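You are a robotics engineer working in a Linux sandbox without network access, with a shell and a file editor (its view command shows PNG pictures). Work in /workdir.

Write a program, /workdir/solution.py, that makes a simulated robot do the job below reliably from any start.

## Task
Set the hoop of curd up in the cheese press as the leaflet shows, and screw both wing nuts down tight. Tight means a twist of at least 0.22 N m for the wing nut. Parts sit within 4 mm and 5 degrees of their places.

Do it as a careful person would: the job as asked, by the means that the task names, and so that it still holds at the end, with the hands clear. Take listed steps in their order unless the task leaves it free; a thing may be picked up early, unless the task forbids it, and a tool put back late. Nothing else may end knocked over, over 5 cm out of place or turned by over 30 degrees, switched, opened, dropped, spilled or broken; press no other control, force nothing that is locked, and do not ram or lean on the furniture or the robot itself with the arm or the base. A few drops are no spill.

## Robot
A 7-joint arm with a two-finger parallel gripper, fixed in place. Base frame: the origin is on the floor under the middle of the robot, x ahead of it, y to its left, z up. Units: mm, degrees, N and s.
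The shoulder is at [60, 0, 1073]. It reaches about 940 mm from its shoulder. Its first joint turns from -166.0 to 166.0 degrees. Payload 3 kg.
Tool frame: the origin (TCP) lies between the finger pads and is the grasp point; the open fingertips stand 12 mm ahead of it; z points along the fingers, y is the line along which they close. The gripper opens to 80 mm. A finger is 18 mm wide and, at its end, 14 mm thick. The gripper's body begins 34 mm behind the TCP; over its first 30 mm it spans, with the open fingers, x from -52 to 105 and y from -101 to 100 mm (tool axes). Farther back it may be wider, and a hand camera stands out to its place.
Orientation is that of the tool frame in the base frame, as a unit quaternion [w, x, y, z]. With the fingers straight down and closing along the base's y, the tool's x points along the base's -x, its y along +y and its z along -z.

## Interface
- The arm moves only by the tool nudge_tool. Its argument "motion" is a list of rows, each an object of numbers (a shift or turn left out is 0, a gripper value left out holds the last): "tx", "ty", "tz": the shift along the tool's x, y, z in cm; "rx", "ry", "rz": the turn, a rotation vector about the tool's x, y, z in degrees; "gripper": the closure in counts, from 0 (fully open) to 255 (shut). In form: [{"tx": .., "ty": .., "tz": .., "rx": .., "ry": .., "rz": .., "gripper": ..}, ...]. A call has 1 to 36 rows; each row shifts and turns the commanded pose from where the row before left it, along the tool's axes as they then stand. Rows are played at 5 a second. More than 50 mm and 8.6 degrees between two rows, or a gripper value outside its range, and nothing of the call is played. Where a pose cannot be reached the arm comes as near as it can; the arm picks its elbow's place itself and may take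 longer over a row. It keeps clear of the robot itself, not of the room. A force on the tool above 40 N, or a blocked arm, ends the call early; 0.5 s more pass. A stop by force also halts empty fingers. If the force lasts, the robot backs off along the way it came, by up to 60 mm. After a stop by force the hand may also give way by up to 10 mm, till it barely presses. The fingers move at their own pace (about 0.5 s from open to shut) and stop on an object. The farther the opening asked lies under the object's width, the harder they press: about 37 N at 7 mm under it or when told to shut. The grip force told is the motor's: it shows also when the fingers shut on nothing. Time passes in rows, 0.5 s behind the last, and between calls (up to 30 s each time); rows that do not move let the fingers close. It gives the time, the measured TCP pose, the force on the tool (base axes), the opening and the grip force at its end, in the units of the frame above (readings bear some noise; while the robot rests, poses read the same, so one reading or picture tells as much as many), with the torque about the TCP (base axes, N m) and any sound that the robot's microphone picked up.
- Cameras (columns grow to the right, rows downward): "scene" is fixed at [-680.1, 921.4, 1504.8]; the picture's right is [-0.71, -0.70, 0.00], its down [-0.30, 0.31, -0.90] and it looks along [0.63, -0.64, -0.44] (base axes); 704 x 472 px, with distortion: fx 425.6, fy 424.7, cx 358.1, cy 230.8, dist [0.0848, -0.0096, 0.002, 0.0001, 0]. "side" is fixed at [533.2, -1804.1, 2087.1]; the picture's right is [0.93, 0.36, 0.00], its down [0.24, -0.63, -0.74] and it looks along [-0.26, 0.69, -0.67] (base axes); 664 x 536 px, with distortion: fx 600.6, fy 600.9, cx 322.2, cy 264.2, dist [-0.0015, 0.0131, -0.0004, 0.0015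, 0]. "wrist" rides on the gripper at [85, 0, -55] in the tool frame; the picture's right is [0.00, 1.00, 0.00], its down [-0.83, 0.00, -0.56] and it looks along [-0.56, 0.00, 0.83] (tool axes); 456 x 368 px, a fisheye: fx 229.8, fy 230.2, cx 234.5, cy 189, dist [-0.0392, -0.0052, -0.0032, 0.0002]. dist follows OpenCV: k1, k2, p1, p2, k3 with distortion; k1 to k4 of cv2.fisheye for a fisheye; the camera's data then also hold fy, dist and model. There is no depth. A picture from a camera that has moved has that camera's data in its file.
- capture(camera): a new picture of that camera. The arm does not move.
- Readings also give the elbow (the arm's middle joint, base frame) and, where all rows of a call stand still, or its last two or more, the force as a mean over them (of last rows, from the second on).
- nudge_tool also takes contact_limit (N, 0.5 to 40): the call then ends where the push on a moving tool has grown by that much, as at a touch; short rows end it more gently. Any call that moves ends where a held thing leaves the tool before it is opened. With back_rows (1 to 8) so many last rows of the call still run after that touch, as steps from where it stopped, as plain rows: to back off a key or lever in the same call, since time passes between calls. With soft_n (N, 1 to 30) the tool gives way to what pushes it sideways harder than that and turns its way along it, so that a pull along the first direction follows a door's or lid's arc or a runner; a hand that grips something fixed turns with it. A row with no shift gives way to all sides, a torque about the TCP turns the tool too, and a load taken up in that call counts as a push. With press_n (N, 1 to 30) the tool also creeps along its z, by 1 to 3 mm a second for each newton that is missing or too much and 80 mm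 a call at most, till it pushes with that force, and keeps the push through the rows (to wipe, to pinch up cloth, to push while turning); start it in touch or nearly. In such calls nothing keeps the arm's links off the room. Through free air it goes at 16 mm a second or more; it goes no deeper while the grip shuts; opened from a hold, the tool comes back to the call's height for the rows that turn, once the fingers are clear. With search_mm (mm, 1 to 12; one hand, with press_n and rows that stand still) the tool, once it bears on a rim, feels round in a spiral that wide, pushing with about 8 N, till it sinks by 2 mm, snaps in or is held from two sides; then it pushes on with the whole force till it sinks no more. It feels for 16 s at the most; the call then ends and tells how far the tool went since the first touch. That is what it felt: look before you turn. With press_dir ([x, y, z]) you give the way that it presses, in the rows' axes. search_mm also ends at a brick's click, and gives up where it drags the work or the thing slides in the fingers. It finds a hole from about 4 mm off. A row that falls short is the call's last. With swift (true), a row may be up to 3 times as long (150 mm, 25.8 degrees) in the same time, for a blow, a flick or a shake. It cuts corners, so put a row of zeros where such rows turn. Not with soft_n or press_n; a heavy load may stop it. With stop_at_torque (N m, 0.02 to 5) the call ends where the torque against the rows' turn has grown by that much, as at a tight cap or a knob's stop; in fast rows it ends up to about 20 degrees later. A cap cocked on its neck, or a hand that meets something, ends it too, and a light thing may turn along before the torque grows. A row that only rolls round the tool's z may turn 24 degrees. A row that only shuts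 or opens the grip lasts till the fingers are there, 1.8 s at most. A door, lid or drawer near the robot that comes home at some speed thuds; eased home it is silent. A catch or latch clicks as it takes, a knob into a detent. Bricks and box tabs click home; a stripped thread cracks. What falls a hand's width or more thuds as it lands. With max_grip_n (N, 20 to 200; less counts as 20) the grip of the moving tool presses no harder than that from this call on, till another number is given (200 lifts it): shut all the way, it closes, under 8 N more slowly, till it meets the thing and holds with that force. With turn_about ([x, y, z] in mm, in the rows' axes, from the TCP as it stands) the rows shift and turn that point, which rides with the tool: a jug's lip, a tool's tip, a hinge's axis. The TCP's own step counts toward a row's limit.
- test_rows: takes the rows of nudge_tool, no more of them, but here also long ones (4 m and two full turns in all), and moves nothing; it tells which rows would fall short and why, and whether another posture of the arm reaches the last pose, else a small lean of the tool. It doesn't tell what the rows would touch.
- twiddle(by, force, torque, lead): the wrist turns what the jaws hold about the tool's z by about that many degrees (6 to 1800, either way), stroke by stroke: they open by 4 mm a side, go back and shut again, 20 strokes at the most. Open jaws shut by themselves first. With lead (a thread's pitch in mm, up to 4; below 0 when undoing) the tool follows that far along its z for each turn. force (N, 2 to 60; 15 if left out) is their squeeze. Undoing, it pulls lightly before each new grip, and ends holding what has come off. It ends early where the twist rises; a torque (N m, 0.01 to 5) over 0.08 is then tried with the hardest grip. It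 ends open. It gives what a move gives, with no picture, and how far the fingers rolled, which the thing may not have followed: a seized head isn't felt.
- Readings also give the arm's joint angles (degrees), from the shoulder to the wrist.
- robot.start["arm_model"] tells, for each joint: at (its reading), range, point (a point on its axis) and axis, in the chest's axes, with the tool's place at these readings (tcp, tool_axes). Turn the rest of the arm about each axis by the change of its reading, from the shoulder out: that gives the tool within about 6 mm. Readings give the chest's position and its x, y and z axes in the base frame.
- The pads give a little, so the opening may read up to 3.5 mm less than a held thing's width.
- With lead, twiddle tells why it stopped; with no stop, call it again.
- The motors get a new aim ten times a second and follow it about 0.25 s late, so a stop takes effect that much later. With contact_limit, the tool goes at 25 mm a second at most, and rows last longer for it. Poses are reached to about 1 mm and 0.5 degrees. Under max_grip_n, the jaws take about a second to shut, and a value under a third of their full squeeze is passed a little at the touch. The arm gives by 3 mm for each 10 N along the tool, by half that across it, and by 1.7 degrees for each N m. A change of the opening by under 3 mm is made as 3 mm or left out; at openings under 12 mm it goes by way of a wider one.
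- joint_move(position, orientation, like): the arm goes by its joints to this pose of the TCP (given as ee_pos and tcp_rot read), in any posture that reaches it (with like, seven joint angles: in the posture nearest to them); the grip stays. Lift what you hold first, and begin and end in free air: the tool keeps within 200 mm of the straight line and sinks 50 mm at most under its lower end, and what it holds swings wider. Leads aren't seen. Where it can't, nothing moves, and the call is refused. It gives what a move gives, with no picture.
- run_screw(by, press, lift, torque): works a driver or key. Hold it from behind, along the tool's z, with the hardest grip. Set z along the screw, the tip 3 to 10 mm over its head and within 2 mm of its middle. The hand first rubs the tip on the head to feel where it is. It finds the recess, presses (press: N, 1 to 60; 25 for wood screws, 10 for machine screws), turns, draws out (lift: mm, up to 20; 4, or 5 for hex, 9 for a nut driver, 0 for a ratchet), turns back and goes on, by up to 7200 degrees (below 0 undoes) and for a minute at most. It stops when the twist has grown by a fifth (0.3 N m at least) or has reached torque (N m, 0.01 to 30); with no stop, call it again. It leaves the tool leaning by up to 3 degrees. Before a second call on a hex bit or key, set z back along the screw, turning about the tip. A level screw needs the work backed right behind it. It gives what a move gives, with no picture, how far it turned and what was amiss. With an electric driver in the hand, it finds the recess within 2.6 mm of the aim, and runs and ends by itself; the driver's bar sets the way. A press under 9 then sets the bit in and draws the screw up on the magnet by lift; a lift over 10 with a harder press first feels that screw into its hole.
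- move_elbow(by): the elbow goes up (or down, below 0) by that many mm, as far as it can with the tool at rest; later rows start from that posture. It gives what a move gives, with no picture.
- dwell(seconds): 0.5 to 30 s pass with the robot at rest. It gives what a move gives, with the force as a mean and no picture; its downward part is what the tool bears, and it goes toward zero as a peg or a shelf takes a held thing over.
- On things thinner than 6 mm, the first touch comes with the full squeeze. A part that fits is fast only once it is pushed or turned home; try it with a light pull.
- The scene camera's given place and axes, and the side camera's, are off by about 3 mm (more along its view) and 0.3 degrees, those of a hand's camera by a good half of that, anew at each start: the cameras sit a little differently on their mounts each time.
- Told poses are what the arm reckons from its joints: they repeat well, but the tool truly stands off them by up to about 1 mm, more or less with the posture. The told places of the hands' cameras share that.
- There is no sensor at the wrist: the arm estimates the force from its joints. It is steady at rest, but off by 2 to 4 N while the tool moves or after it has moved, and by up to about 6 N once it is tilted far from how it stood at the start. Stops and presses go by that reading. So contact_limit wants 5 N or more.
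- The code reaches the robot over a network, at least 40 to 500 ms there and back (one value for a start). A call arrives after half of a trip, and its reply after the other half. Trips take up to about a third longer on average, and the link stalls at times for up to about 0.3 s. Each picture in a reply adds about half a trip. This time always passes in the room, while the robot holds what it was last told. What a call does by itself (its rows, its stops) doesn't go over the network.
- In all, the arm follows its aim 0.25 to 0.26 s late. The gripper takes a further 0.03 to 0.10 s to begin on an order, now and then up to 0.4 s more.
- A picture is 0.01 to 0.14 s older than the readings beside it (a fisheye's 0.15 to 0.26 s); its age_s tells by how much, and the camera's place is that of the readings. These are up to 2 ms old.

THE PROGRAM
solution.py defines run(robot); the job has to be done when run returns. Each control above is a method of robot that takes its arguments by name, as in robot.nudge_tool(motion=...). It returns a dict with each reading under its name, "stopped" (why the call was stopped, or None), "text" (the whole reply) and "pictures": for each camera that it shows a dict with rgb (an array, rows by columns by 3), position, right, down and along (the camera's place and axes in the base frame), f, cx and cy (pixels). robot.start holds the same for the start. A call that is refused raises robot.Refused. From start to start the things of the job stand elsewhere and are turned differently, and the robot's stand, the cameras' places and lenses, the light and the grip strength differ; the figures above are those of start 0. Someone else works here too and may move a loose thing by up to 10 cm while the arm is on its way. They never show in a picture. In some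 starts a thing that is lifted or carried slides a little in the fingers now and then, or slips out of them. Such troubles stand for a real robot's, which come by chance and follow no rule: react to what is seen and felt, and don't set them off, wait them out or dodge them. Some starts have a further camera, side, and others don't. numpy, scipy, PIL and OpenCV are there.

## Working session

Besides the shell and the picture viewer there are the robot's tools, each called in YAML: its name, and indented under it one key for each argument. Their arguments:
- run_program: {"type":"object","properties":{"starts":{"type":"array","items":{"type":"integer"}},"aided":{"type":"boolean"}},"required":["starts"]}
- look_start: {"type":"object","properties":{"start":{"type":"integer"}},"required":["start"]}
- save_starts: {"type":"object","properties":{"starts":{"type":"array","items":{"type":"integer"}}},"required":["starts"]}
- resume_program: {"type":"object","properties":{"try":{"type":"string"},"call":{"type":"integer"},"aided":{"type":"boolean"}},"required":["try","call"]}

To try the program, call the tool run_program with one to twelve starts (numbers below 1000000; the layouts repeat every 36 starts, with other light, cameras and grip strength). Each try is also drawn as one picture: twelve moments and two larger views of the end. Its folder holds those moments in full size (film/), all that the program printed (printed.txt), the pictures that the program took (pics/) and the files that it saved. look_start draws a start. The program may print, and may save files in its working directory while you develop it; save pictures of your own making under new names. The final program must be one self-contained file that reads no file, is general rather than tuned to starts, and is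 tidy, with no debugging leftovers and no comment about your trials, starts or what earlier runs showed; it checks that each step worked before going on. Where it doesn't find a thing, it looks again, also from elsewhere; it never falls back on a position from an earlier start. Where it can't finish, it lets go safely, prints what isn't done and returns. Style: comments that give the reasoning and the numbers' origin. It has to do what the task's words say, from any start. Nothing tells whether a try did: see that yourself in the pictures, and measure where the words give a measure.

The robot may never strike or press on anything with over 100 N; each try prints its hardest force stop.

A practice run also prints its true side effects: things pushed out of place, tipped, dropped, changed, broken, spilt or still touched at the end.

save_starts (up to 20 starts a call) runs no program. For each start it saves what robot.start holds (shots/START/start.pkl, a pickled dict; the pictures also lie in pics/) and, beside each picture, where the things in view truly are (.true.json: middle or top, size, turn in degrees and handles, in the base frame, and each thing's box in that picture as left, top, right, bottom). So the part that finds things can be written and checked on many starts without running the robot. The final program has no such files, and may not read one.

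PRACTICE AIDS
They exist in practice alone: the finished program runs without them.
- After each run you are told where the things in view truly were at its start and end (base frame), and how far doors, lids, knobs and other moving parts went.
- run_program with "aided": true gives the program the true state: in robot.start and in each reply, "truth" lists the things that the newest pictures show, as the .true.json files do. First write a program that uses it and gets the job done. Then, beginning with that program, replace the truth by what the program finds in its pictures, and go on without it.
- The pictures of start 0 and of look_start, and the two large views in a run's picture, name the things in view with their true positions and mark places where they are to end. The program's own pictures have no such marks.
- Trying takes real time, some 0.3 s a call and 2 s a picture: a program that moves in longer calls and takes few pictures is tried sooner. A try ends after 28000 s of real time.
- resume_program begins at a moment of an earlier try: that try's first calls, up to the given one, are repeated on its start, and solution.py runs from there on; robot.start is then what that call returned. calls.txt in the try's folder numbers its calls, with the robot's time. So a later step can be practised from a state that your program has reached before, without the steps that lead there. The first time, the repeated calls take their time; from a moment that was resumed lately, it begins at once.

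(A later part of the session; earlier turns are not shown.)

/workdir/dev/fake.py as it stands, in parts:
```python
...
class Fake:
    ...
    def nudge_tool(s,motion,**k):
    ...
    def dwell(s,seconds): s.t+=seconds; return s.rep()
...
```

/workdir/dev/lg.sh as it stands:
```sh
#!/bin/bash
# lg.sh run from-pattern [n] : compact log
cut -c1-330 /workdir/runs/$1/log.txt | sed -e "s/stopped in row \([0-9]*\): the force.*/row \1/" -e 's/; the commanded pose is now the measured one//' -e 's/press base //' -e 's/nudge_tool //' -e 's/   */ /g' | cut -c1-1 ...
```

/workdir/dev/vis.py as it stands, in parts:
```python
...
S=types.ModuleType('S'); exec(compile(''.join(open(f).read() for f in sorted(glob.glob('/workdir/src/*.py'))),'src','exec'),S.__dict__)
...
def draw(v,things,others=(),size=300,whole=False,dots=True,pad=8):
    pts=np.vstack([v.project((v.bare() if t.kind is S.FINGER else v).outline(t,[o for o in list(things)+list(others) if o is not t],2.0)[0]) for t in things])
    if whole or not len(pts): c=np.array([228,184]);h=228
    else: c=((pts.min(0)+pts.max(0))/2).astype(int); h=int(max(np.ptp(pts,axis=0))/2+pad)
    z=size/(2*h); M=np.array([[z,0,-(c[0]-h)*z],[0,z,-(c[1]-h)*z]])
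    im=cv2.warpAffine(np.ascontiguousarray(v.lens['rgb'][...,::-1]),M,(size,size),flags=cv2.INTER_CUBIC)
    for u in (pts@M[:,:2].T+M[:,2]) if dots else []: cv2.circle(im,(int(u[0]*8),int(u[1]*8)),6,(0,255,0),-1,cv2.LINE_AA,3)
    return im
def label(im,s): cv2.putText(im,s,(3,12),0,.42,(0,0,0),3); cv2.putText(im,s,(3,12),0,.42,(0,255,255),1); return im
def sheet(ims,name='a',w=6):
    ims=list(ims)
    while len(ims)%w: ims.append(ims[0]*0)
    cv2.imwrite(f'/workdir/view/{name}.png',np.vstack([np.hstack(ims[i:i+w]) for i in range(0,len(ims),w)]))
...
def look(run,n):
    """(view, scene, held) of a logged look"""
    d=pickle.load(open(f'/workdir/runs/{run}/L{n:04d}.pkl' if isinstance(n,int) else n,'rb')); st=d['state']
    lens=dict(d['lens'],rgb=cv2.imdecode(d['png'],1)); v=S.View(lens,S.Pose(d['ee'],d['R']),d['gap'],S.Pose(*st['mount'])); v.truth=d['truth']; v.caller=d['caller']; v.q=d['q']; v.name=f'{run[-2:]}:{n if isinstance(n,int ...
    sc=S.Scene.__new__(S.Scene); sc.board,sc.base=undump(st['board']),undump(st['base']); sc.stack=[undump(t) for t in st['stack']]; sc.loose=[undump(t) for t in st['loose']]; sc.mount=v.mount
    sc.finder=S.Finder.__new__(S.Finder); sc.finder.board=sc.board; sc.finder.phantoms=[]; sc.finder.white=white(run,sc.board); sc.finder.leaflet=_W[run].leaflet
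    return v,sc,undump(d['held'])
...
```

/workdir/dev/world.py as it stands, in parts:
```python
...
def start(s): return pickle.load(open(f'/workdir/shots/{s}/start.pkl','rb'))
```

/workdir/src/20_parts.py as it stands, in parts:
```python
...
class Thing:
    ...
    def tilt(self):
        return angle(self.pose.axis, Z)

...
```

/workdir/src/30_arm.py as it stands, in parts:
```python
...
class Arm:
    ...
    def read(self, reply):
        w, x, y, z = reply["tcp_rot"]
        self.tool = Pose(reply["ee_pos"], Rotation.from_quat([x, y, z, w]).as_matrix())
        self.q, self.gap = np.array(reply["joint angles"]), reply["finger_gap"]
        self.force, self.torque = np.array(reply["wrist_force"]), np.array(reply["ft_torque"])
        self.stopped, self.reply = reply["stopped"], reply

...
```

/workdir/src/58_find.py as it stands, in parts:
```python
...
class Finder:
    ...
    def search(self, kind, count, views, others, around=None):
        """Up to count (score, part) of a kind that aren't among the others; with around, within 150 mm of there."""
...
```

```bash
cd /workdir; echo == 175; grep -n "force\|STOP" runs/034_start175/log.txt | grep -v "contact_limit\|torque\|search_mm" | cut -c1-330; grep -B14 -A3 "push on\|above 40\|over 40\|blocked" runs/034_start175/log.txt | grep -v "^     " | cut -c1-200 | head -40; echo == 171; dev/lg.sh 034_start171 "^. 36[0-9]" 45 | grep -v "^ [a-z]"
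```

```text
== 175
49:[  94  171.7]    move_elbow {'by': 200} STOP None F [0.4, -1.9, -1.7] T [0.32, 0.06, 0.14] gap 23.2 q [ -16.   -2.   33.  119.    2.   63. -146.]
50:[  96  173.2]    move_elbow {'by': 200} STOP None F [0.5, -2.2, -1.7] T [0.35, 0.09, 0.13] gap 23.2 q [ -16.   -2.   33.  119.    2.   63. -146.]
69:[ 126  227.4]    nudge_tool {} STOP stopped in row 10: the held thing left the tool; the commanded pose is now the measured one F [0.6, -0.6, 1.7] T [0.18, 0.09, 0.09] gap 0.0 q [ 12.  16.  32. 108. -10.  59.  41.]
102:[ 182  320.6]    nudge_tool {'max_grip_n': 200} STOP stopped in row 1: the force on the tool passed its limit at 83 N (the readings are from after the stop); the commanded pose is now the measured one F [-1.0, -0.3, 0.3] T [0.04, -0.05, -0.01] gap 45.6 q [ -5.  57.  10.  77. -12.  48.   9.]
== 171
[ 362 537.3] sight_held score 0.47 wing nut tilt0.0 at[382.9 329.4 789.4] slid [-0. -1.2 -1.1 -0. 0. -0.1] 
[ 363 540.1] lower True off [-0.9 0.6 1. -0. 0. -0.1] F[0. 0.9 1.6] gap 3.0 q[ -28. 50. 62. 140. -78. 44. -128.] 
[ 366 543.7] decide wing nut tilt0 at[-201. -65.2 11.7] lean0 pitch0 cost0.0 gap37 press=True steps3 
[ 368 552.2] joint_move {} STOP None F [0.2, 0.8, -0.5] T [-0.12, 0.28, -0.11] gap 14.1 q [ 38. -27. -4. 150. -2. 57. -190.]
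[ 372 556.3] relocate wing nut tilt0.0 at[383.5 331. 763.4] moved 1.9 
[ 375 560.8] gap 18.9 tool z 766.5
[ 376 562.4] gap 18.9 tool z 806.0
[ 376 562.4] pick gap 18.9 F[-0.4 -0.1 0.9] 
[ 379 568.1] sight_held score 0.52 wing nut tilt0.1 at[655.8 204.5 992.3] slid [-0. 0. -0.1 -0.1 0. -0. ] 
[ 379 568.1] sight_press True tilt0.0 at[596.3 264.5 861.7] 
[ 381 570.7] {'contact_limit': 6} STOP row 5
[ 381 570.7] lower True off [ 0.4 -0.3 0.3 -0.2 0. -0. ] F[ 2.4 -0.8 -0.9] gap 18.9 q[ 30. 19. -11. 107. 4. 54. -134.] 
[ 382 575.7] start_thread T[-0.13, 0.18, 0.02] F[0.9 2.1 4.7] q7 38.4 held [-0.1 0. 14.7] 
[ 387 580.3] sight_press True tilt0.0 at[597.5 260.5 861.4] 
[ 387 580.3] sight_seated score 0.14 wing nut tilt0.8 at[655.9 202.7 970.3] in press [-82. 0. 207.3] 
[ 391 586.6] sight_press True tilt0.0 at[598.6 263.7 861.7] 
[ 391 586.6] sight_seated score 0.19 wing nut tilt0.7 at[657.4 206.1 969.6] in press [-82.2 -0.1 206.3] 
[ 395 592.2] sight_press True tilt0.0 at[598.3 260.7 861.6] 
[ 395 592.2] sight_seated score 0.20 wing nut tilt0.4 at[656.8 203. 971. ] in press [-82.1 0.1 207.7] 
[ 395 592.2] put_in ==== done wing nut cpu3.3
[ 402 600.5] sight_press True tilt0.0 at[597. 262.4 861.9] 
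[ 402 600.5] sight_seated score 0.15 wing nut tilt1.6 at[660.2 210.2 960.7] in press [-81.8 -5.6 197.2] 
[ 415 616.7] sight_press True tilt0.0 at[599.2 261.7 861.6] 
[ 415 616.7] survey 
[ 415 616.7] decide wing nut tilt90 at[ 141. -106.6 9.7] lean10 pitch80 cost109.2 gap63 press=False steps1 
[ 427 633.9] relocate wing nut tilt90.5 at[595.1 58.7 762.3] moved 1.1 
[ 427 633.9] decide wing nut tilt90 at[ 140.3 -106.3 10.5] lean11 pitch80 cost109.2 gap63 press=False steps1 
[ 431 643.5] relocate wing nut tilt89.1 at[594.2 59.6 761.9] moved 1.3 
[ 435 650.1] {'contact_limit': 6} STOP row 6
[ 436 651.9] gap 45.1 tool z 766.8
[ 437 653.5] gap 45.1 tool z 806.5
[ 437 653.5] pick gap 45.1 F[-1.2 0.1 1.5] cpu3.0
[ 440 662.4] sight_held score 0.59 wing nut tilt20.0 at[555.8 106.7 791.2] slid [ 0. -0.9 0. -0.3 -0.1 0.2] 
[ 441 665.1] lower True off [-0.9 0.9 0.7 0. -0. -0. ] F[-1.5 1.7 -0.4] gap 45.1 q[ 38. 38. -37. 137. 119. 72. 23.] 
[ 444 668.5] decide wing nut tilt0 at[ 78.7 -100. 11.6] lean0 pitch0 cost0.0 gap37 press=True steps1 
[ 449 681.6] relocate wing nut tilt0.0 at[554.2 103.2 763.3] moved 4.0 
[ 452 686.7] gap 18.9 tool z 765.7
[ 453 688.3] gap 18.9 tool z 805.7
[ 453 688.3] pick gap 18.9 F[-0.3 1. 1.5] 
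[ 456 692.6] sight_held score 0.62 wing nut tilt0.2 at[658. 204.2 992.5] slid [-0. -0. -0.1 -0.1 0.1 0.1] 
[ 456 692.6] sight_press True tilt0.0 at[596.6 264.6 861.6] 
[ 463 699.0] {'contact_limit': 6} STOP row 5
[ 463 699.0] lower True off [ 0.1 -0.3 0.3 -0.2 -0.1 0. ] F[-1.6 0.5 1.9] gap 18.9 q[ 43. 21. -26. 106. 11. 55. -124.] 
[ 464 704.0] start_thread T[-0.37, 0.1, -0.02] F[ 3.7 -6.1 0.3] q7 45.7 held [ 0.2 -0. 13.9] 
```

```bash
cd /workdir; sed -n 92,125p runs/034_start175/log.txt | grep -v "^     " | cut -c1-210; cat dev/vis.py | head -60; ls runs/034_start175/L01[678]*.pkl runs/034_start171/L03[78]*.pkl | xargs -n1 basename | tr '\n' ' '
```

```text
[ 159  283.8] pick gap 23.9 F[-0.8 -0.6 -0.2] 
[ 162  289.1] sight_held score 0.53 follower tilt0.6 at[626.1 375.7 905.3] slid [-0.1 -1.3 -0.6  0.4 -0.  -0. ] 
[ 162  289.1] sight_press True press base tilt0.0 at[624.8 377.2 861.8] 
[ 169  299.8]    nudge_tool {'contact_limit': 6} STOP stopped in row 14: the force on the tool changed by as much as was asked; the commanded pose now lies on the row's line, as far along as the tool got F [-0.
[ 169  299.8] lower True off [ 1.1  0.4  0.7  0.4 -0.1  0. ] F[-0.7 -0.7  2.2] gap 23.6 q[ 16.  38.  20.  96. -16.  48.  43.] 
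[ 174  305.2] sight_press True press base tilt0.0 at[625.1 377.  861.8] 
[ 174  305.2] sight_seated score 0.52 follower tilt0.5 at[626.2 377.2 866.1] in press [-0.5 -0.8 94.2] 
[ 174  305.2] put_in ==== done follower 
[ 174  305.2] decide pusher block tilt0 at[363.4 -86.7   5.8] lean0 pitch0 cost0.0 gap60 press=True steps1 
[ 178  313.9] relocate pusher block tilt0.0 at[792.2  30.9 757.1] moved 1.0 
[ 182  320.6]    nudge_tool {'max_grip_n': 200} STOP stopped in row 1: the force on the tool passed its limit at 83 N (the readings are from after the stop); the commanded pose is now the measured one F [-1.0, 
[ 183  322.4] pick gap 43.7 F[ 0.5 -2.4 -0.1] 
[ 186  329.0] sight_held score 0.06 pusher block tilt0.3 at[626.1 376.3 911.5] slid [ 0.  -0.3  1.   0.1  0.1  0. ] 
[ 186  329.0] sight_press True press base tilt0.0 at[625.  377.1 861.8] 
[ 193  338.7] lower True off [-0.2 -0.4 -4.5  0.3  0.2 -0. ] F[-0.3 -0.4 -0.2] gap 43.7 q[ 17.  36.  19.  96. -14.  51.  42.] 
[ 198  344.4] sight_press True press base tilt0.0 at[624.7 376.8 861.8] 
[ 198  344.4] sight_seated score 0.06 pusher block tilt0.3 at[623.7 376.  887.7] in press [  0.1   1.2 117.9] 
[ 202  351.2] sight_press True press base tilt0.0 at[625.8 377.7 861.7] 
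[ 202  351.2] sight_seated score 0.08 pusher block tilt0.2 at[626.6 379.5 887.8] in press [  0.6  -1.8 118.1] 
[ 206  357.8] sight_press True press base tilt0.0 at[624.8 376.4 861.8] 
[ 206  357.8] sight_seated score 0.07 pusher block tilt0.3 at[626.8 375.4 888. ] in press [ -2.   -0.7 118.2] 
[ 206  357.8] sits_right False 
[ 206  357.8] put_in TROUBLE the pusher block doesn't sit right
[ 219  378.5] sight_press True press base tilt0.0 at[626.8 377.3 861.7] 
[ 219  378.5] survey 
[ 219  378.5] decide pusher block tilt0 at[363.7 -87.3   5.9] lean0 pitch0 cost0.0 gap60 press=True steps1 
import sys,time,glob,pickle,os; sys.path[:0]=['/workdir','/workdir/dev']
import numpy as np, cv2, types
np.set_printoptions(precision=2,suppress=True,linewidth=200)
S=types.ModuleType('S'); exec(compile(''.join(open(f).read() for f in sorted(glob.glob('/workdir/src/*.py'))),'src','exec'),S.__dict__)
import world
def load(f,mount=None):
    d=pickle.load(open(f,'rb')); v=S.View(d['pictures']['wrist'],S.Pose(d['ee'],d['R']),d['gap'],mount or S.Pose()); v.name=f.split('/')[-1][:-4]; v.truth=d.get('truth'); return v
def truths(v): return [world.convert(S,t) for t in v.truth if t['name'] in world.NAMES]
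def draw(v,things,others=(),size=300,whole=False,dots=True,pad=8):
    pts=np.vstack([v.project((v.bare() if t.kind is S.FINGER else v).outline(t,[o for o in list(things)+list(others) if o is not t],2.0)[0]) for t in things])
    if whole or not len(pts): c=np.array([228,184]);h=228
    else: c=((pts.min(0)+pts.max(0))/2).astype(int); h=int(max(np.ptp(pts,axis=0))/2+pad)
    z=size/(2*h); M=np.array([[z,0,-(c[0]-h)*z],[0,z,-(c[1]-h)*z]])
    im=cv2.warpAffine(np.ascontiguousarray(v.lens['rgb'][...,::-1]),M,(size,size),flags=cv2.INTER_CUBIC)
    for u in (pts@M[:,:2].T+M[:,2]) if dots else []: cv2.circle(im,(int(u[0]*8),int(u[1]*8)),6,(0,255,0),-1,cv2.LINE_AA,3)
    return im
def label(im,s): cv2.putText(im,s,(3,12),0,.42,(0,0,0),3); cv2.putText(im,s,(3,12),0,.42,(0,255,255),1); return im
def sheet(ims,name='a',w=6):
    ims=list(ims)
    while len(ims)%w: ims.append(ims[0]*0)
    cv2.imwrite(f'/workdir/view/{name}.png',np.vstack([np.hstack(ims[i:i+w]) for i in range(0,len(ims),w)]))
def mvec(m): return np.r_[m.p,S.rotvec(m.R)]
def mounter(p=None,spread=(1.5,1.5,2,.25,.25,.25)): return S.Mover([S.Thing(S.FINGER,p or S.Pose())],spread,centre=np.zeros(3))
KINDS={k.name:k for k in (S.BASE,S.PAN,S.CUP,S.HOOP,S.FOLLOWER,S.BLOCK,S.BAR,S.SPRING,S.COLLAR,S.NUT,S.BOARD,S.LEAFLET)}
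def undump(d): return d and S.Thing(KINDS[d[0]],S.Pose(d[1],d[2]))
def look(run,n):
    """(view, scene, held) of a logged look"""
    d=pickle.load(open(f'/workdir/runs/{run}/L{n:04d}.pkl' if isinstance(n,int) else n,'rb')); st=d['state']
    lens=dict(d['lens'],rgb=cv2.imdecode(d['png'],1)); v=S.View(lens,S.Pose(d['ee'],d['R']),d['gap'],S.Pose(*st['mount'])); v.truth=d['truth']; v.caller=d['caller']; v.q=d['q']; v.name=f'{run[-2:]}:{n if isinstance(n,int) else int(n[-8:-4])}'
    sc=S.Scene.__new__(S.Scene); sc.board,sc.base=undump(st['board']),undump(st['base']); sc.stack=[undump(t) for t in st['stack']]; sc.loose=[undump(t) for t in st['loose']]; sc.mount=v.mount
    sc.finder=S.Finder.__new__(S.Finder); sc.finder.board=sc.board; sc.finder.phantoms=[]; sc.finder.white=white(run,sc.board); sc.finder.leaflet=_W[run].leaflet
    return v,sc,undump(d['held'])
_W={}
def white(run,board):
    if run not in _W:
        ds=[pickle.load(open(f,'rb')) for f in sorted(glob.glob(f'/workdir/runs/{run}/L*.pkl'))[:4]]
        b=undump(ds[-1]['state']['board'])
        _W[run]=S.Finder(b,[S.View(dict(d['lens'],rgb=cv2.imdecode(d['png'],1)),S.Pose(d['ee'],d['R']),d['gap']) for d in ds[:3]])
    return _W[run].white
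def looks(run,caller=None):
    for f in sorted(glob.glob(f'/workdir/runs/{run}/L*.pkl')):
        if caller is None or pickle.load(open(f,'rb'))['caller']==caller: yield look(run,f)
L0372.pkl L0379.pkl L0387.pkl L0162.pkl L0174.pkl L0178.pkl L0186.pkl 
```

```bash
cd /workdir/dev; cat > t22.py <<'E'
from vis import *
ims=[]
for run,n in (('034_start175',178),('034_start175',186),('034_start171',379),('034_start171',387)):
    v,sc,h=look(run,n)
    th=[t for t in sc.loose if t.kind is S.BLOCK] or sc.stack[-1:]
    ims.append(label(draw(v,th,size=460,whole=True,dots=n==178),v.name))
sheet(ims,w=2)
E
python3 t22.py; sed -n 125,140p ../runs/034_start175/log.txt | grep -v "^     " | cut -c1-160; sed -n 176,184p ../runs/034_start175/calls.txt
```

```text
[ 219  378.5] decide pusher block tilt0 at[363.7 -87.3   5.9] lean0 pitch0 cost0.0 gap60 press=True steps1 
[ 223  387.2] relocate pusher block tilt0.0 at[792.3  30.3 756.9] moved 1.3 
[ 228  396.4] pick gap 44.1 F[ 0.4 -1.2  0.2] 
[ 231  402.9] sight_held score 0.40 pusher block tilt0.2 at[626.7 376.3 912.9] slid [ 0.  -0.3 -0.8  0.   0.3  0. ] 
[ 231  402.9] sight_press True press base tilt0.0 at[624.8 377.2 861.9] 
[ 238  412.7]    nudge_tool {'contact_limit': 6} STOP stopped in row 10: the force on the tool changed by as much as was asked; the commanded pose now lies on t
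[ 238  412.7] lower True off [-0.1 -0.5 -0.5 -0.1  0.3  0.3] F[-2.1  0.6  1.7] gap 44.1 q[ 19.  35.  17.  96. -13.  51.  41.] 
[ 243  418.3] sight_press True press base tilt0.0 at[624.8 376.9 861.8] 
[ 243  418.3] sight_seated score 0.54 pusher block tilt0.0 at[623.9 376.1 887.8] in press [  0.1   1.3 118. ] 
[ 243  418.3] put_in ==== done pusher block 
[ 243  418.3] decide cross bar tilt0 at[ 40.4 -99.7   8.7] lean0 pitch0 cost103.0 gap47 press=False steps1 
[ 247  424.5] relocate cross bar tilt0.0 at[553.6 250.4 760.9] moved 1.5 
[ 251  432.3] pick gap 29.6 F[-0.2  0.   0.1] 
[ 254  437.5] sight_held score 0.70 cross bar tilt0.3 at[411.6 443.5 783.8] slid [-2.1 -0.6  0.3  0.   0.3  0.4] 
[ 255  441.0]    nudge_tool {'contact_limit': 6} STOP stopped in row 10: the force on the tool changed by as much as was asked; the commanded pose now lies on t
[ 255  441.0] lower True off [ 1.4 -1.7 -0.2  0.2  0.2 -0.4] F[1.4 2.1 0.5] gap 29.6 q[ 37.  34.  10. 122. -14.  25. 104.] 
176 314.2 s capture
177 315.5 s nudge_tool
178 318.3 s nudge_tool
179 319.5 s nudge_tool
180 320.6 s nudge_tool
181 322.4 s nudge_tool
182 327.7 s nudge_tool
183 329.0 s dwell
184 329.3 s capture
```

View /workdir/view/a.png

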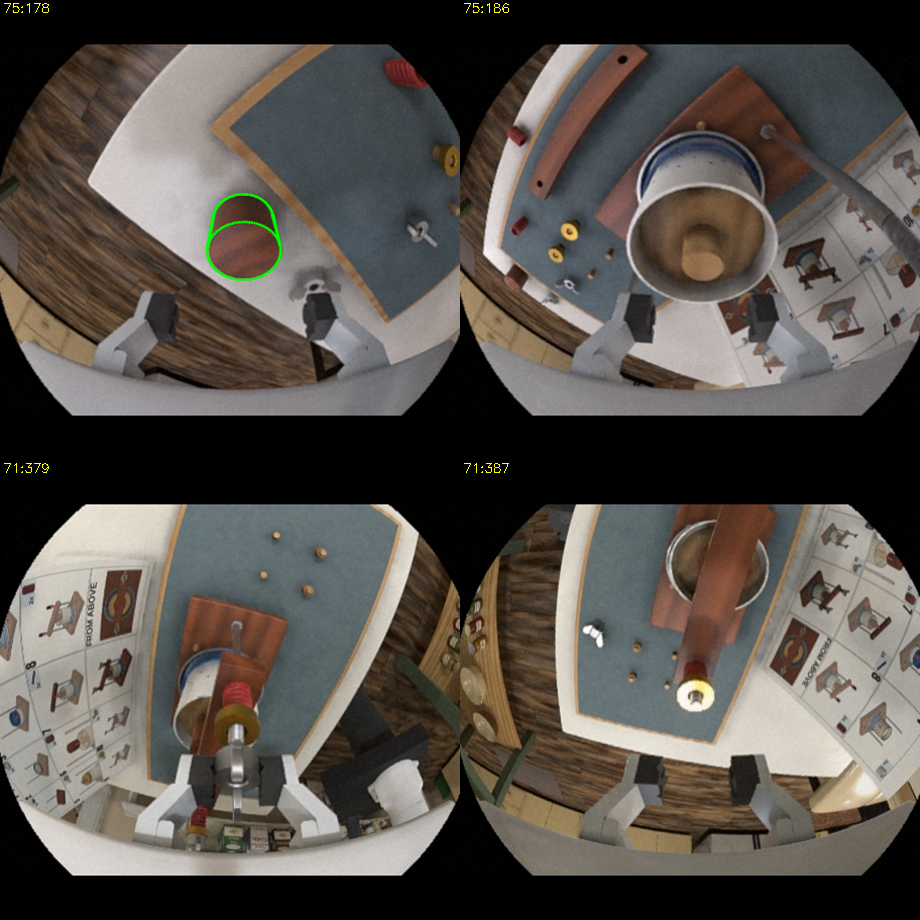

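```bash
cd /workdir; cat > dev/slips.py <<'E'
import glob,re,sys
for f in sorted(sum((glob.glob(f'/workdir/runs/{r}_*/log.txt') for r in sys.argv[1:]),[])):
    out=[];n=0;dec='';tp=0;L=open(f).read().split('\n')
    for i,l in enumerate(L):
        m=re.match(r'\[\s*(\d+)\s+([\d.]+)\] (.*)',l)
        if not m: continue
        t=float(m[2]); s=m[3]
        if s.startswith('decide') and 'None' not in s: dec=s.split(' tilt')[0].split()[-1]+('' if 'press=True' in s else '>mat')+('L' if int(re.search(r'tilt(\d+)',s)[1])>45 else '')
        if s.startswith('pick gap'): n+=1; tp=t
        if s.startswith('check_grip TROUBLE'):
            r=re.search(r'row (\d+): the held',' '.join(L[i-3:i])); out.append(f"#{n}{dec}+{t-tp:.0f}s/r{r[1] if r else '-'}")
    print(f.split('/')[-2][-8:],n,' '.join(out))
E
python3 dev/slips.py 031 034; cat > solution.py <<'E'
def run(robot):
    print(robot.start["ee_pos"], robot.start["finger_gap"], robot.start["wrist_force"], [t for t in robot.start.get("truth",[]) if 'block' in t['name']])
    r=robot.nudge_tool(motion=[{"gripper":255}])
    print(r["text"][:600])
    c=robot.capture(camera="wrist"); print([t['centre'] for t in c["truth"] if 'block' in t['name']])
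    for k in ({"max_grip_n":200},{},{"max_grip_n":200},{"max_grip_n":20}):
        robot.nudge_tool(motion=[{"gripper":62}])
        r=robot.nudge_tool(motion=[{"gripper":255}],**k); print(k,r["stopped"],r["finger_gap"],r["grasp_force"],r["wrist_force"])
E
```

```text
start110 15 
start115 12 
start118 14 #5block+5s/r13
start119 16 #9spring+3s/r5 #16nut>matL+5s/r14
start125 14 
start128 13 
start129 17 #8spring+3s/r7 #14nut>matL+8s/r30 #15nut>matL+3s/r4
start135 12 #12nut>mat+146s/r-
start136 12 
start137 14 #13nut+137s/r5
start138 15 #7bar+3s/r3
start141 15 
start119 12 #11spring+66s/r5
start135 14 #12nut+5s/r12
start146 15 
start155 15 
start161 7 #6bar>mat+3s/r8 #7bar+4s/r12
start165 14 
start168 15 #14nut+4s/r11
start171 16 
start172 13 #5block+3s/r6
start174 7 #7bar>mat+2s/r4
start175 17 #5follower+4s/r10
start177 15 #3follower+30s/r- #7bar>mat+8s/r6
```

resume_program:
  try: "034_start175"
  call: 179
  aided: true

```text
start 175: the program ran to its end; ended at 330 s after 10 calls; force stops 0; side effects: none; picture: runs/035_start175/film.png
truly, at the start (base frame, mm): press base middle [626.0, 378.0, 862.0], turned -45.0 degrees; drip pan middle [523.0, 530.0, 760.0], turned -45.0 degrees; drain cup middle [438.0, 417.0, 766.0], turned -45.0 degrees; cheese hoop middle [391.0, 528.0, 797.0], turned -45.0 degrees; follower disc middle [909.0, 165.0, 768.0], turned -131.0 degrees; pusher block middle [793.0, 32.0, 758.0], turned -28.0 degrees; cross bar middle [555.0, 251.0, 761.0], turned -45.0 degrees; press spring middle [549.0, 150.0, 749.0], turned 135.0 degrees; brass collar middle [679.0, 219.0, 768.0], turned -45.0 degrees; press spring middle [671.0, 125.0, 767.0], turned -149.0 degrees; brass collar middle [718.0, 180.0, 768.0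], turned -45.0 degrees; wing nut middle [850.0, 93.0, 752.0], turned 98.0 degrees; wing nut middle [783.0, 174.0, 764.0], turned -107.0 degrees; parts board middle [598.0, 350.0, 755.0], turned -45.0 degrees
truly, at the end (base frame, mm): press base middle [626.0, 378.0, 862.0], turned -45.0 degrees; drip pan middle [626.0, 378.0, 785.0], turned 56.0 degrees; drain cup middle [625.0, 378.0, 795.0], turned -44.0 degrees; cheese hoop middle [626.0, 378.0, 831.0], turned -45.0 degrees; follower disc middle [626.0, 378.0, 866.0], turned -176.0 degrees; pusher block middle [793.0, 32.0, 758.0], turned -28.0 degrees; cross bar middle [555.0, 251.0, 761.0], turned -45.0 degrees; press spring middle [549.0, 150.0, 749.0], turned 135.0 degrees; brass collar middle [679.0, 219.0, 768.0], turned -45.0 degrees; press spring middle [671.0, 125.0, 767.0], turned -149.0 degrees; brass collar middle [718.0, 180.0, 768.0], turned -45.0 degrees; wing nut middle [850.0, 93.0, 752.0], turned 98.0 degrees; wing nut middle [783.0, 174.0, 764.0], turned -107.0 degrees; parts board middle [598.0, 350.0, 755.0], turned -45.0 degrees; scrap tray middle [845.0, 244.0, 436.0], turned -45.0 degrees; new wick middle [718.0, 258.0, 447.0], turned -45.0 degrees
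[791.5, 32.3, 797.7] 60.4 [0.6, 0.6, 1.4] [{'name': 'pusher block', 'centre': [793.0, 32.0, 758.0], 'size': [44.0, 44.0, 36.0], 'yaw': -28.0, 'tilt': 0, 'foot_top_z': [740.0, 776.0]}]
time_s: 316.2
ee_pos: [791.9, 32.5, 797.9]
tcp_rot: [-0.002, -0.002, 1.0, -0.003]
wrist_force: [0.2, -0.8, 0.7]
mean force: [0.48, -0.1, 0.99]
ft_torque: [0.11, -0.05, 0.07]
finger_gap: 0.0
grasp_force: 29.1
joint angles: [-5.6, 53.8, 10.8, 78.0, -11.8, 49.5, 8.4]
elbow: [363.0, -13.9, 1193.9]
joints allow a turn about the tool's z of: [130.0, -230.0]
chest position: [0.0, -0.1, 1073.0]
chest axes: [[1.0, 0.0, 0.0], [0.0, 1.0, 0.0], [0.0, 0.0, 1.0]]
[[793.0, 32.0, 758.0]]
{'max_grip_n': 200} None 0.0 29.6 [0.2, -0.7, 0.8]
{} None 0.0 29.6 [0.3, -0.7, 0.6]
{'max_grip_n': 200} None 0.0 29.3 [0.2, -0.7, 0.7]
{'max_grip_n': 20} None 0.0 8.1 [0.1, -0.7, 0.5]
```

```bash
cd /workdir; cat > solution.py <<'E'
def run(robot):
    print(robot.start["ee_pos"], robot.start["finger_gap"], robot.start["wrist_force"])
    for k in ({"max_grip_n":200},{},{"max_grip_n":200},{},{"max_grip_n":20},{"max_grip_n":200}):
        r=robot.nudge_tool(motion=[{"gripper":255}],**k); print(k,r["stopped"],r["finger_gap"],r["grasp_force"],r["wrist_force"],r["ee_pos"],r["time_s"])
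        c=robot.capture(camera="wrist"); print([(t['centre'],t['tilt']) for t in c["truth"] if 'block' in t['name']])
        robot.nudge_tool(motion=[{"gripper":62}])
E
```

```text
(no output)
```

resume_program:
  try: "034_start175"
  call: 181
  aided: true

```text
start 175: the program ran to its end; ended at 340 s after 18 calls; force stops 0; side effects: none; picture: runs/036_start175/film.png
truly, at the start (base frame, mm): press base middle [626.0, 378.0, 862.0], turned -45.0 degrees; drip pan middle [523.0, 530.0, 760.0], turned -45.0 degrees; drain cup middle [438.0, 417.0, 766.0], turned -45.0 degrees; cheese hoop middle [391.0, 528.0, 797.0], turned -45.0 degrees; follower disc middle [909.0, 165.0, 768.0], turned -131.0 degrees; pusher block middle [793.0, 32.0, 758.0], turned -28.0 degrees; cross bar middle [555.0, 251.0, 761.0], turned -45.0 degrees; press spring middle [549.0, 150.0, 749.0], turned 135.0 degrees; brass collar middle [679.0, 219.0, 768.0], turned -45.0 degrees; press spring middle [671.0, 125.0, 767.0], turned -149.0 degrees; brass collar middle [718.0, 180.0, 768.0], turned -45.0 degrees; wing nut middle [850.0, 93.0, 752.0], turned 98.0 degrees; wing nut middle [783.0, 174.0, 764.0], turned -107.0 degrees; parts board middle [598.0, 350.0, 755.0], turned -45.0 degrees
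truly, at the end (base frame, mm): press base middle [626.0, 378.0, 862.0], turned -45.0 degrees; drip pan middle [626.0, 378.0, 785.0], turned 56.0 degrees; drain cup middle [625.0, 378.0, 795.0], turned -44.0 degrees; cheese hoop middle [626.0, 378.0, 831.0], turned -45.0 degrees; follower disc middle [626.0, 378.0, 866.0], turned -176.0 degrees; pusher block middle [793.0, 32.0, 758.0], turned -28.0 degrees; cross bar middle [555.0, 251.0, 761.0], turned -45.0 degrees; press spring middle [549.0, 150.0, 749.0], turned 135.0 degrees; brass collar middle [679.0, 219.0, 768.0], turned -45.0 degrees; press spring middle [671.0, 125.0, 767.0], turned -149.0 degrees; brass collar middle [718.0, 180.0, 768.0], turned -45.0 degrees; wing nut middle [850.0, 93.0, 752.0], turned 98.0 degrees; wing nut middle [783.0, 174.0, 764.0], turned -107.0 degrees; parts board middle [598.0, 350.0, 755.0], turned -45.0 degrees
[791.7, 31.9, 837.6] 0.0 [-0.5, 0.7, 0.4]
{'max_grip_n': 200} None 0.0 29.1 [-0.7, 0.7, 0.6] [791.8, 31.9, 837.9] 319.3
[([793.0, 32.0, 758.0], 0)]
{} None 0.0 29.6 [-0.5, 0.8, 0.5] [791.8, 31.9, 837.9] 322.7
[([793.0, 32.0, 758.0], 0)]
{'max_grip_n': 200} None 0.0 29.2 [-0.3, 0.8, 0.5] [791.8, 31.8, 837.9] 326.1
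[([793.0, 32.0, 758.0], 0)]
{} None 0.0 29.1 [-0.3, 0.8, 0.7] [791.8, 31.8, 837.9] 329.6
[([793.0, 32.0, 758.0], 0)]
{'max_grip_n': 20} None 0.0 7.7 [-0.4, 0.8, 0.5] [791.8, 31.8, 837.9] 334.6
[([793.0, 32.0, 758.0], 0)]
{'max_grip_n': 200} None 0.0 29.4 [-0.4, 0.7, 0.6] [791.8, 31.8, 837.9] 338.0
[([793.0, 32.0, 758.0], 0)]
```

```bash
cd /workdir; cat src/58_find.py
```

```text
# ---------------------------------------------------------------- finding the parts

SURE, LIKELY = 0.5, 0.2     # scores of Finder.judge: true parts get 0.4 to 0.85, clutter seldom over 0.3


def grid(*spans):
    """Rows of all combinations of the values in the spans."""
    return np.array(np.meshgrid(*spans, indexing="ij"), float).reshape(len(spans), -1).T


def steps(reach, step):
    return np.arange(-int(reach / step), int(reach / step) + 1) * step


def nearest(thing, pose):
    """Of the poses in which a part looks as it does, the one nearest to the given pose."""
    alike = []
    for end in [Pose()] + [Pose(Z * thing.kind.height, spin(0, 180))] * (thing.kind in (SPRING, COLLAR, BAR)):
        about_axis = twist((thing.pose @ end).R.T @ pose.R)
        alike.append(thing.pose @ end @ Pose(R=spin(2, 180 * round(about_axis / 180) if thing.kind in (BAR, NUT) else about_axis)))
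    return min(alike, key=lambda p: norm(p.gap_to(pose)[3:]))


class Finder:
    """Finds loose parts on and round the board."""

    CELL = 2.5      # mm per cell of the map that colours are gathered in

    def __init__(self, board, views):
        self.board = board
        self.phantoms = []      # finds that a closer look didn't bear out
        mat = board.pose @ grid(steps(300, 10), steps(120, 10), [0])
        seen = np.vstack([sample(v.chroma, v.project(mat[v.shows(mat, [])])) for v in views])
        warmth = seen[:, 0] - seen[:, 1]
        low, high = np.percentile(warmth, [10, 55])     # wood is warmer than the mat, the cup cooler
        self.white = np.median(seen[(warmth > low) & (warmth < high), :2], 0) + [0.11, -0.06]
        self.leaflet = self.find_leaflet(views)

    def find_leaflet(self, views):
        """It is white on white, but full of print: take the stretch of its width that holds most edges."""
        xs = steps(420, 4)
        points = self.board.pose @ SHEET @ grid(xs, np.arange(10, 130, 4), [0])
        shown = np.array([v.shows(points, []) for v in views])
        edges = shown * np.array([sample(v.lines.max(0), v.project(points)) for v in views])
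        edges, shown = (a.sum(0).reshape(len(xs), -1).sum(1) for a in (edges, shown))
        x = max(steps(140, 4), key=lambda x: (edges / (shown + 1))[np.abs(xs - x) < 210].sum())
        return Thing(LEAFLET, self.board.pose @ Pose(X * x))

    def ground(self, points):
        """Height of the board or the table under the points."""
        q = self.board.pose.inv() @ points
        return self.board.pose.p[2] - BOARD_THICK * ((np.abs(q[..., 0]) > 330) | (np.abs(q[..., 1]) > 150))

    def lay(self, kind, R, place):
        """The part, turned by R, at rest with its middle over the place; it leans if the board's edge is under it."""
        def heights(R):
            points = place + (kind.skin - kind.middle) @ R.T
            ground = self.ground(points)
            return points[:, 2] - ground, ground > self.board.pose.p[2] - 1

        local = self.board.pose.inv() @ place
        outward = self.board.pose.R @ (np.sign(local) * [abs(local[0]) > 330, abs(local[1]) > 150, 0])
        room, over_board = heights(R)
        if outward.any() and over_board.any() and not (kind is SPRING and R[2, 2] > 0.9):
            for _ in range(20):
                if not over_board.any() or over_board.all() or room[over_board].min() >= room[~over_board].min() - 0.3:
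                    break
                R = turn(np.cross(Z, outward), 1.5) @ R
                room, over_board = heights(R)
        on_peg = kind is COLLAR and min(norm(local[:2] - peg) for peg in PEGS[:2]) < 9
        return Thing(kind, Pose(place - R @ kind.middle + Z * (12.0 * on_peg - room.min()), R))

    def on_table(self, points):
        """The top ends 50 mm before the board and 70 mm beside it; the leaflet closes off the back."""
        x, y, _ = np.moveaxis(self.board.pose.inv() @ points, -1, 0)
        before_leaflet = np.abs((self.leaflet.pose.inv() @ points)[..., 0]) < 215
        return (np.abs(x) < 396) & (y > -196) & (y < np.where(before_leaflet, 175, 290))

    def spots(self, kind, views, others):
        """Places where the kind's colour gathers, the likeliest first, and how far off they may be."""
        cell = 60.0 if kind in (PAN, HOOP) else self.CELL      # white on white: try everywhere
        xs, ys = steps(420, cell), steps(260, cell) + 40
        cells = (self.board.pose @ grid(xs, ys, [0])).reshape(len(xs), len(ys), 3)
        cells[..., 2] = self.ground(cells) + min(kind.height / 2, 45 if kind is HOOP else 20)
        if cell != self.CELL:
            return cells[self.on_table(cells)], 0.6 * cell
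        votes, counts = np.zeros((2,) + cells.shape[:2], np.float32)
        for view in views:
            at = view.project(cells)
            like = sample(view.likeness(kind.colour, self.white), at)
            if kind is NUT:     # on the white top it shows only by its shading
                light = np.clip(sample(view.chroma, at)[..., 2] * 45, 0, 255).astype(np.uint8)
                like = like * ramp(cv2.absdiff(light, cv2.medianBlur(light, 17)) / 45, 0.04, 0.2)
            if kind is FOLLOWER:    # the board's narrow rim is of the same wood
                like = cv2.morphologyEx(like, cv2.MORPH_OPEN, np.ones((9, 9)))
            weight = sample(view.usable * (1 - view.mask(others + view.hand + [Thing(PEG_SET, self.board.pose)] * (kind is NUT), 2)), at) \
                * (300 / np.linalg.norm(cells - view.eye.p, axis=2)) ** 4
            votes, counts = votes + like * weight, counts + weight
        votes, size = self.on_table(cells) * votes / (counts + 0.05), (14 if kind is NUT else kind.radius) / cell
        score = blur(votes, 0.5 * size) - 0.7 * blur(votes, 1.3 * size)
        peaks = (score == cv2.dilate(score, np.ones((int(size) * 2 + 1,) * 2))) & (score > max(0.015, 0.1 * score.max()))
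        return cells[peaks][np.argsort(-score[peaks])], 6 + 0.35 * kind.radius

    def judge(self, views, thing, others):
        """From 0 to 1: how well edges and colour bear the thing out."""
        kind, (edges, count) = thing.kind, agreement(views, thing, others)
        some = slice(None, None, len(kind.skin) // 250 + 1)
        normals = kind.normals[some] @ thing.pose.R.T
        points = thing.pose @ kind.skin[some] + 0.6 * normals
        inside = shown = whole = spill = 1e-6
        for view in views:
            like, mask = view.likeness(kind.colour, self.white), view.mask([thing])
            pixels = np.maximum((unit(view.eye.p - points) * normals).sum(1), 0) * view.bare().shows(points, [thing])
            pixels *= (mask * view.usable).sum() / (pixels.sum() + 1e-6)    # of the picture, for each point
            whole += pixels.sum()
            pixels *= view.shows(points, others)
            inside, shown = inside + pixels @ sample(like, view.project(points)), shown + pixels.sum()
            if kind.colour != "plain":      # the colour has to end where the part does
                round_it = view.mask([thing], int(1 + 1200 / norm(thing.middle - view.eye.p))) - mask
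                spill += (like * round_it * view.usable * (1 - view.mask(others + view.hand, 1))).sum()
        colour = ramp(inside / (shown + spill), 0.1, 0.5 if kind.colour == "plain" else 0.9)
        return edges * (0.4 + 0.6 * colour) * ramp(count, 5, 25) * ramp(shown / whole, 0.1, 0.5 if kind is NUT else 0.2)

    def refine(self, views, thing, others, spans=(3.0, 1.5)):
        """Fit a resting part. It is held level unless it may lean on the board's edge, where a slim one would topple."""
        ground = self.ground(thing.pose @ (thing.kind.skin * [1.05, 1.05, 1]))
        height, tilt = 0.4, 3.0 if thing.kind is NUT and thing.tilt > 45 else 0.1
        if np.ptp(ground) > 1 and (thing.tilt > 1 or thing.kind.radius > 30):
            height, tilt = 3.0, 5.0
        fit(views, [Mover([thing], (5, 5, height, tilt, tilt, 8))], others, spans)

    @staticmethod
    def find_socket(views, block, others):
        """Turn the block end for end if its faces say so: the socket is far darker than the ring round it."""
        circle = spin(2, np.arange(0, 360, 15)) @ X
        disc, ring = (np.vstack([r * circle for r in radii]) for radii in ((4, 7, 10), (16, 18.5)))
        vote = 0.0
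        for view, (z, side) in itertools.product(views, ((-0.6, -1), (BLOCK.height + 0.6, 1))):
            facing = side * unit(view.eye.p - block.middle) @ block.pose.axis
            inner, outer = (block.pose @ (points + z * Z) for points in (disc, ring))
            if facing > 0.45 and view.shows(np.vstack([inner, outer]), others).mean() > 0.9:
                inner, outer = (sample(view.chroma, view.project(points))[:, 2] for points in (inner, outer))
                vote += side * np.clip(np.median(outer) - np.percentile(inner, 25) - 0.2, -0.15, 0.15)
        if vote > 0.05:
            block.pose = block.pose @ Pose(Z * BLOCK.height, spin(1, 180))

    def guesses(self, kind, place, views, others, reach):
        """(score, turn, place, views) for the ways to lie that meet most edges within reach of a place."""
        views = sorted((v for v in views if v.shows(place[None], others)[0] or len(views) == 1 and v.frames(place)),
                       key=lambda v: norm(place - v.eye.p))[:2]
        step = max(1.5, reach / 13)
        moves = grid(steps(reach, step), steps(reach, step), [0], [0], [0], steps(6, 3) if kind.radius > 60 else [0])
        guesses = []
        for tilt, period, roll in kind.rests if views else ():
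            found = []
            for yaw in range(0, period or 1, 15):
                R = turn(Z, yaw) @ turn(X, tilt) @ turn(Z, roll)
                thing = self.lay(kind, R, place)
                things = [thing]
                if kind.radius > 30 and not period and np.ptp(self.ground(place + grid(*[[-70, 70]] * 2, [0]))) > 1:
                    # Near the board's edge it may as well stand level on the board or on the table.
                    things += [Thing(kind, Pose(level(place) + Z * (self.board.pose.p[2] - drop))) for drop in (0, BOARD_THICK)]
                for thing in things:
                    move, score = slide(views, Mover([thing], 1), moves, others)
                    found.append((score, turn(Z, move[5]) @ R, place + move[:3], views))
            guesses += sorted(found, key=lambda f: -f[0])[:3]
        return guesses

    def confirm(self, kind, guesses, others):
        """The guesses' best pose after fitting, and its score."""
        fitted = [(0.0, 0.0, None)]
        for score, R, place, views in guesses:
            if score > 0.7 * max(g[0] for g in guesses):
                move, _ = slide(views, Mover([self.lay(kind, R, place)], 1), grid(*[steps(9, 1.5)] * 2, *[[0]] * 4), others)
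                thing = self.lay(kind, R, place + move[:3])
                self.refine(views, thing, others)
                if self.on_table(thing.middle) and not any(thing.overlaps(o) for o in others):
                    # Of two poses that fit alike the one that explains more wins: so the block's socket counts.
                    score = self.judge(views, thing, others) \
                        - 0.15 * sum(p.kind is kind and norm(p.middle - thing.middle) < 20 for p in self.phantoms)
                    fitted.append(((score - LIKELY) * np.sqrt(agreement(views, thing, others)[1]), score, thing))
        return max(fitted, key=lambda f: f[0])[1:]

    def search(self, kind, count, views, others, around=None):
        """Up to count (score, part) of a kind that aren't among the others; with around, within 150 mm of there."""
        spots, reach = self.spots(kind, views, others)
        if around is not None:
            spots = [around] + [p for p in spots if norm(level(p - around)) < 150]
        if kind is NUT:     # its faint edges would lose against those of its neighbours
            views = [v.without(others + [self.board]) for v in views]
        guesses = (self.guesses(kind, p, views, others, reach + 4 * (kind is NUT)) for p in spots)
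        if kind in (PAN, HOOP):
            guesses = sorted(guesses, key=lambda gs: -max([g[0] for g in gs], default=0))
        found = []
        for group in itertools.islice(guesses, count + 4):
            found = sorted(found + [self.confirm(kind, group, others)], key=lambda f: -f[0])
            found = [f for i, f in enumerate(found) if f[0] > LIKELY and all(norm(f[1].middle - g[1].middle) > 15 for g in found[:i])]
            if sum(score > SURE for score, _ in found) >= count:
                break
        return found[:count]
```

```bash
cd /workdir; cat > solution.py <<'E'
def run(robot):
    robot.nudge_tool(motion=[{"gripper":62}])
    r=robot.nudge_tool(motion=[{"tz":0.69}]*10,contact_limit=8); print(r["ee_pos"],r["stopped"])
    for i,d in enumerate((0,0,0.1,0.1,-0.3,-0.1,0.5,0.1,-0.6,0,0.2,0.1)):
        k={"max_grip_n":200} if i%2==0 else {}
        robot.nudge_tool(motion=[{"ty":d},{}])
        r=robot.nudge_tool(motion=[{"gripper":255}],**k); print(k,r["stopped"],r["finger_gap"],r["grasp_force"],r["wrist_force"],r["ee_pos"])
        robot.nudge_tool(motion=[{"gripper":62}])
    r=robot.nudge_tool(motion=[{"gripper":255}],max_grip_n=20); print(r["stopped"],r["finger_gap"],r["grasp_force"])
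    r=robot.dwell(seconds=1); print(r["finger_gap"],r["grasp_force"])
E
```

```text
(no output)
```

resume_program:
  try: "034_start175"
  call: 181

```text
start 175: the program ran to its end; ended at 377 s after 40 calls; force stops 1, the hardest at 40 N; side effects: press pusher is still touched; picture: runs/037_start175/film.png
truly, at the start (base frame, mm): press base middle [626.0, 378.0, 862.0], turned -45.0 degrees; drip pan middle [523.0, 530.0, 760.0], turned -45.0 degrees; drain cup middle [438.0, 417.0, 766.0], turned -45.0 degrees; cheese hoop middle [391.0, 528.0, 797.0], turned -45.0 degrees; follower disc middle [909.0, 165.0, 768.0], turned -131.0 degrees; pusher block middle [793.0, 32.0, 758.0], turned -28.0 degrees; cross bar middle [555.0, 251.0, 761.0], turned -45.0 degrees; press spring middle [549.0, 150.0, 749.0], turned 135.0 degrees; brass collar middle [679.0, 219.0, 768.0], turned -45.0 degrees; press spring middle [671.0, 125.0, 767.0], turned -149.0 degrees; brass collar middle [718.0, 180.0, 768.0], turned -45.0 degrees; wing nut middle [850.0, 93.0, 752.0], turned 98.0 degrees; wing nut middle [783.0, 174.0, 764.0], turned -107.0 degrees; parts board middle [598.0, 350.0, 755.0], turned -45.0 degrees
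truly, at the end (base frame, mm): press base middle [626.0, 378.0, 862.0], turned -45.0 degrees; drip pan middle [626.0, 378.0, 785.0], turned 56.0 degrees; drain cup middle [625.0, 378.0, 795.0], turned -44.0 degrees; cheese hoop middle [626.0, 378.0, 831.0], turned -45.0 degrees; follower disc middle [626.0, 378.0, 866.0], turned -176.0 degrees; pusher block middle [793.0, 33.0, 758.0], turned -34.0 degrees; cross bar middle [555.0, 251.0, 761.0], turned -45.0 degrees; press spring middle [549.0, 150.0, 749.0], turned 135.0 degrees; brass collar middle [679.0, 219.0, 768.0], turned -45.0 degrees; press spring middle [671.0, 125.0, 767.0], turned -149.0 degrees; wing nut middle [850.0, 93.0, 752.0], turned 98.0 degrees; wing nut middle [783.0, 174.0, 764.0], turned -107.0 degrees; parts board middle [598.0, 350.0, 755.0], turned -45.0 degrees; scrap tray middle [845.0, 244.0, 436.0], turned -45.0 degrees; new wick middle [718.0, 258.0, 447.0], turned -45.0 degrees
[791.3, 31.8, 768.7] None
{'max_grip_n': 200} None 43.7 37.7 [-1.6, -0.5, 3.4] [791.3, 31.8, 768.9]
{} None 43.7 38.2 [-1.5, -0.3, 3.5] [791.3, 31.9, 768.8]
{'max_grip_n': 200} None 43.7 38.0 [-0.4, -1.1, 1.9] [791.9, 32.4, 769.0]
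{} None 43.7 38.2 [-1.4, 0.8, 0.0] [791.9, 33.9, 769.0]
{'max_grip_n': 200} None 43.7 38.1 [-1.2, 1.6, 3.0] [791.9, 30.9, 768.7]
{} None 43.3 37.7 [-0.4, 0.6, 0.4] [791.6, 29.7, 768.7]
{'max_grip_n': 200} stopped in row 1: the force on the tool passed its limit at 40 N (the readings are from after the stop); the commanded pose is now the measured one 43.3 38.4 [-0.3, -1.2, 1.5] [791.8, 34.9, 768.9]
{} None 42.9 37.9 [-0.7, -1.0, 1.5] [791.9, 36.4, 768.5]
{'max_grip_n': 200} None 43.3 38.2 [0.6, -0.4, 1.7] [792.4, 30.1, 769.7]
{} None 43.3 37.6 [0.7, -0.1, 1.3] [792.4, 30.1, 769.6]
{'max_grip_n': 200} None 42.9 38.3 [0.0, -0.3, 1.1] [792.0, 31.7, 769.6]
{} None 42.9 38.1 [-2.4, 0.1, 0.8] [792.1, 33.2, 769.3]
None 43.3 18.8
43.3 18.9
```

```bash
cd /workdir; cat > solution.py <<'E'
def run(robot):
    robot.nudge_tool(motion=[{"gripper":62}])
    r=robot.nudge_tool(motion=[{"tz":0.69}]*10,contact_limit=8)
    for mode in ("hard","soft","hard","soft"):
        out=[]
        for i,d in enumerate((0.3,-0.5,0.6,-0.7,0.6,-0.4,0.5,-0.6,0.4,-0.2,0.15,-0.15)):
            robot.nudge_tool(motion=[{"ty":d},{}])
            r=robot.nudge_tool(motion=[{"gripper":255}],max_grip_n=200 if mode=="hard" else 20,contact_limit=8)
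            s=(r["stopped"] or "-"); s=s.split("limit at ")[1][:4] if "limit at" in s else "c" if "changed" in s else s[:30]
            if mode=="soft": r=robot.nudge_tool(motion=[{"gripper":255}],max_grip_n=200)
            out.append(f'{s}/{r["grasp_force"]:.0f}')
            robot.nudge_tool(motion=[{"gripper":62}])
        print(mode,' '.join(out),r["time_s"])
E
```

```text
(no output)
```

resume_program:
  try: "034_start175"
  call: 181

```text
start 175: the program ran to its end; ended at 560 s after 170 calls; force stops 3, the hardest at 40 N; side effects: none; picture: runs/038_start175/film.png
truly, at the start (base frame, mm): press base middle [626.0, 378.0, 862.0], turned -45.0 degrees; drip pan middle [523.0, 530.0, 760.0], turned -45.0 degrees; drain cup middle [438.0, 417.0, 766.0], turned -45.0 degrees; cheese hoop middle [391.0, 528.0, 797.0], turned -45.0 degrees; follower disc middle [909.0, 165.0, 768.0], turned -131.0 degrees; pusher block middle [793.0, 32.0, 758.0], turned -28.0 degrees; cross bar middle [555.0, 251.0, 761.0], turned -45.0 degrees; press spring middle [549.0, 150.0, 749.0], turned 135.0 degrees; brass collar middle [679.0, 219.0, 768.0], turned -45.0 degrees; press spring middle [671.0, 125.0, 767.0], turned -149.0 degrees; brass collar middle [718.0, 180.0, 768.0], turned -45.0 degrees; wing nut middle [850.0, 93.0, 752.0], turned 98.0 degrees; wing nut middle [783.0, 174.0, 764.0], turned -107.0 degrees; parts board middle [598.0, 350.0, 755.0], turned -45.0 degrees
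truly, at the end (base frame, mm): press base middle [626.0, 378.0, 862.0], turned -45.0 degrees; drip pan middle [626.0, 378.0, 785.0], turned 56.0 degrees; drain cup middle [625.0, 378.0, 795.0], turned -44.0 degrees; cheese hoop middle [626.0, 378.0, 831.0], turned -45.0 degrees; follower disc middle [626.0, 378.0, 866.0], turned -176.0 degrees; pusher block middle [792.0, 32.0, 758.0], turned -34.0 degrees; cross bar middle [555.0, 251.0, 761.0], turned -45.0 degrees; press spring middle [549.0, 150.0, 749.0], turned 135.0 degrees; brass collar middle [679.0, 219.0, 768.0], turned -45.0 degrees; press spring middle [671.0, 125.0, 767.0], turned -149.0 degrees; wing nut middle [850.0, 93.0, 752.0], turned 98.0 degrees; wing nut middle [783.0, 174.0, 764.0], turned -107.0 degrees; parts board middle [598.0, 350.0, 755.0], turned -45.0 degrees; scrap tray middle [845.0, 244.0, 436.0], turned -45.0 degrees; new wick middle [718.0, 258.0, 447.0], turned -45.0 degrees
hard -/38 -/38 -/38 -/38 -/38 -/38 -/38 -/38 -/38 -/38 40 N/38 -/38 372.2
soft -/38 -/38 -/38 -/38 -/38 -/38 -/37 -/37 -/38 -/38 -/38 -/38 439.8
hard -/38 -/38 -/38 40 N/38 40 N/38 -/38 -/38 -/38 -/38 -/38 -/38 -/38 489.1
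soft -/38 -/38 -/38 -/38 -/37 -/38 -/38 -/38 -/39 -/37 -/38 -/38 558.5
```

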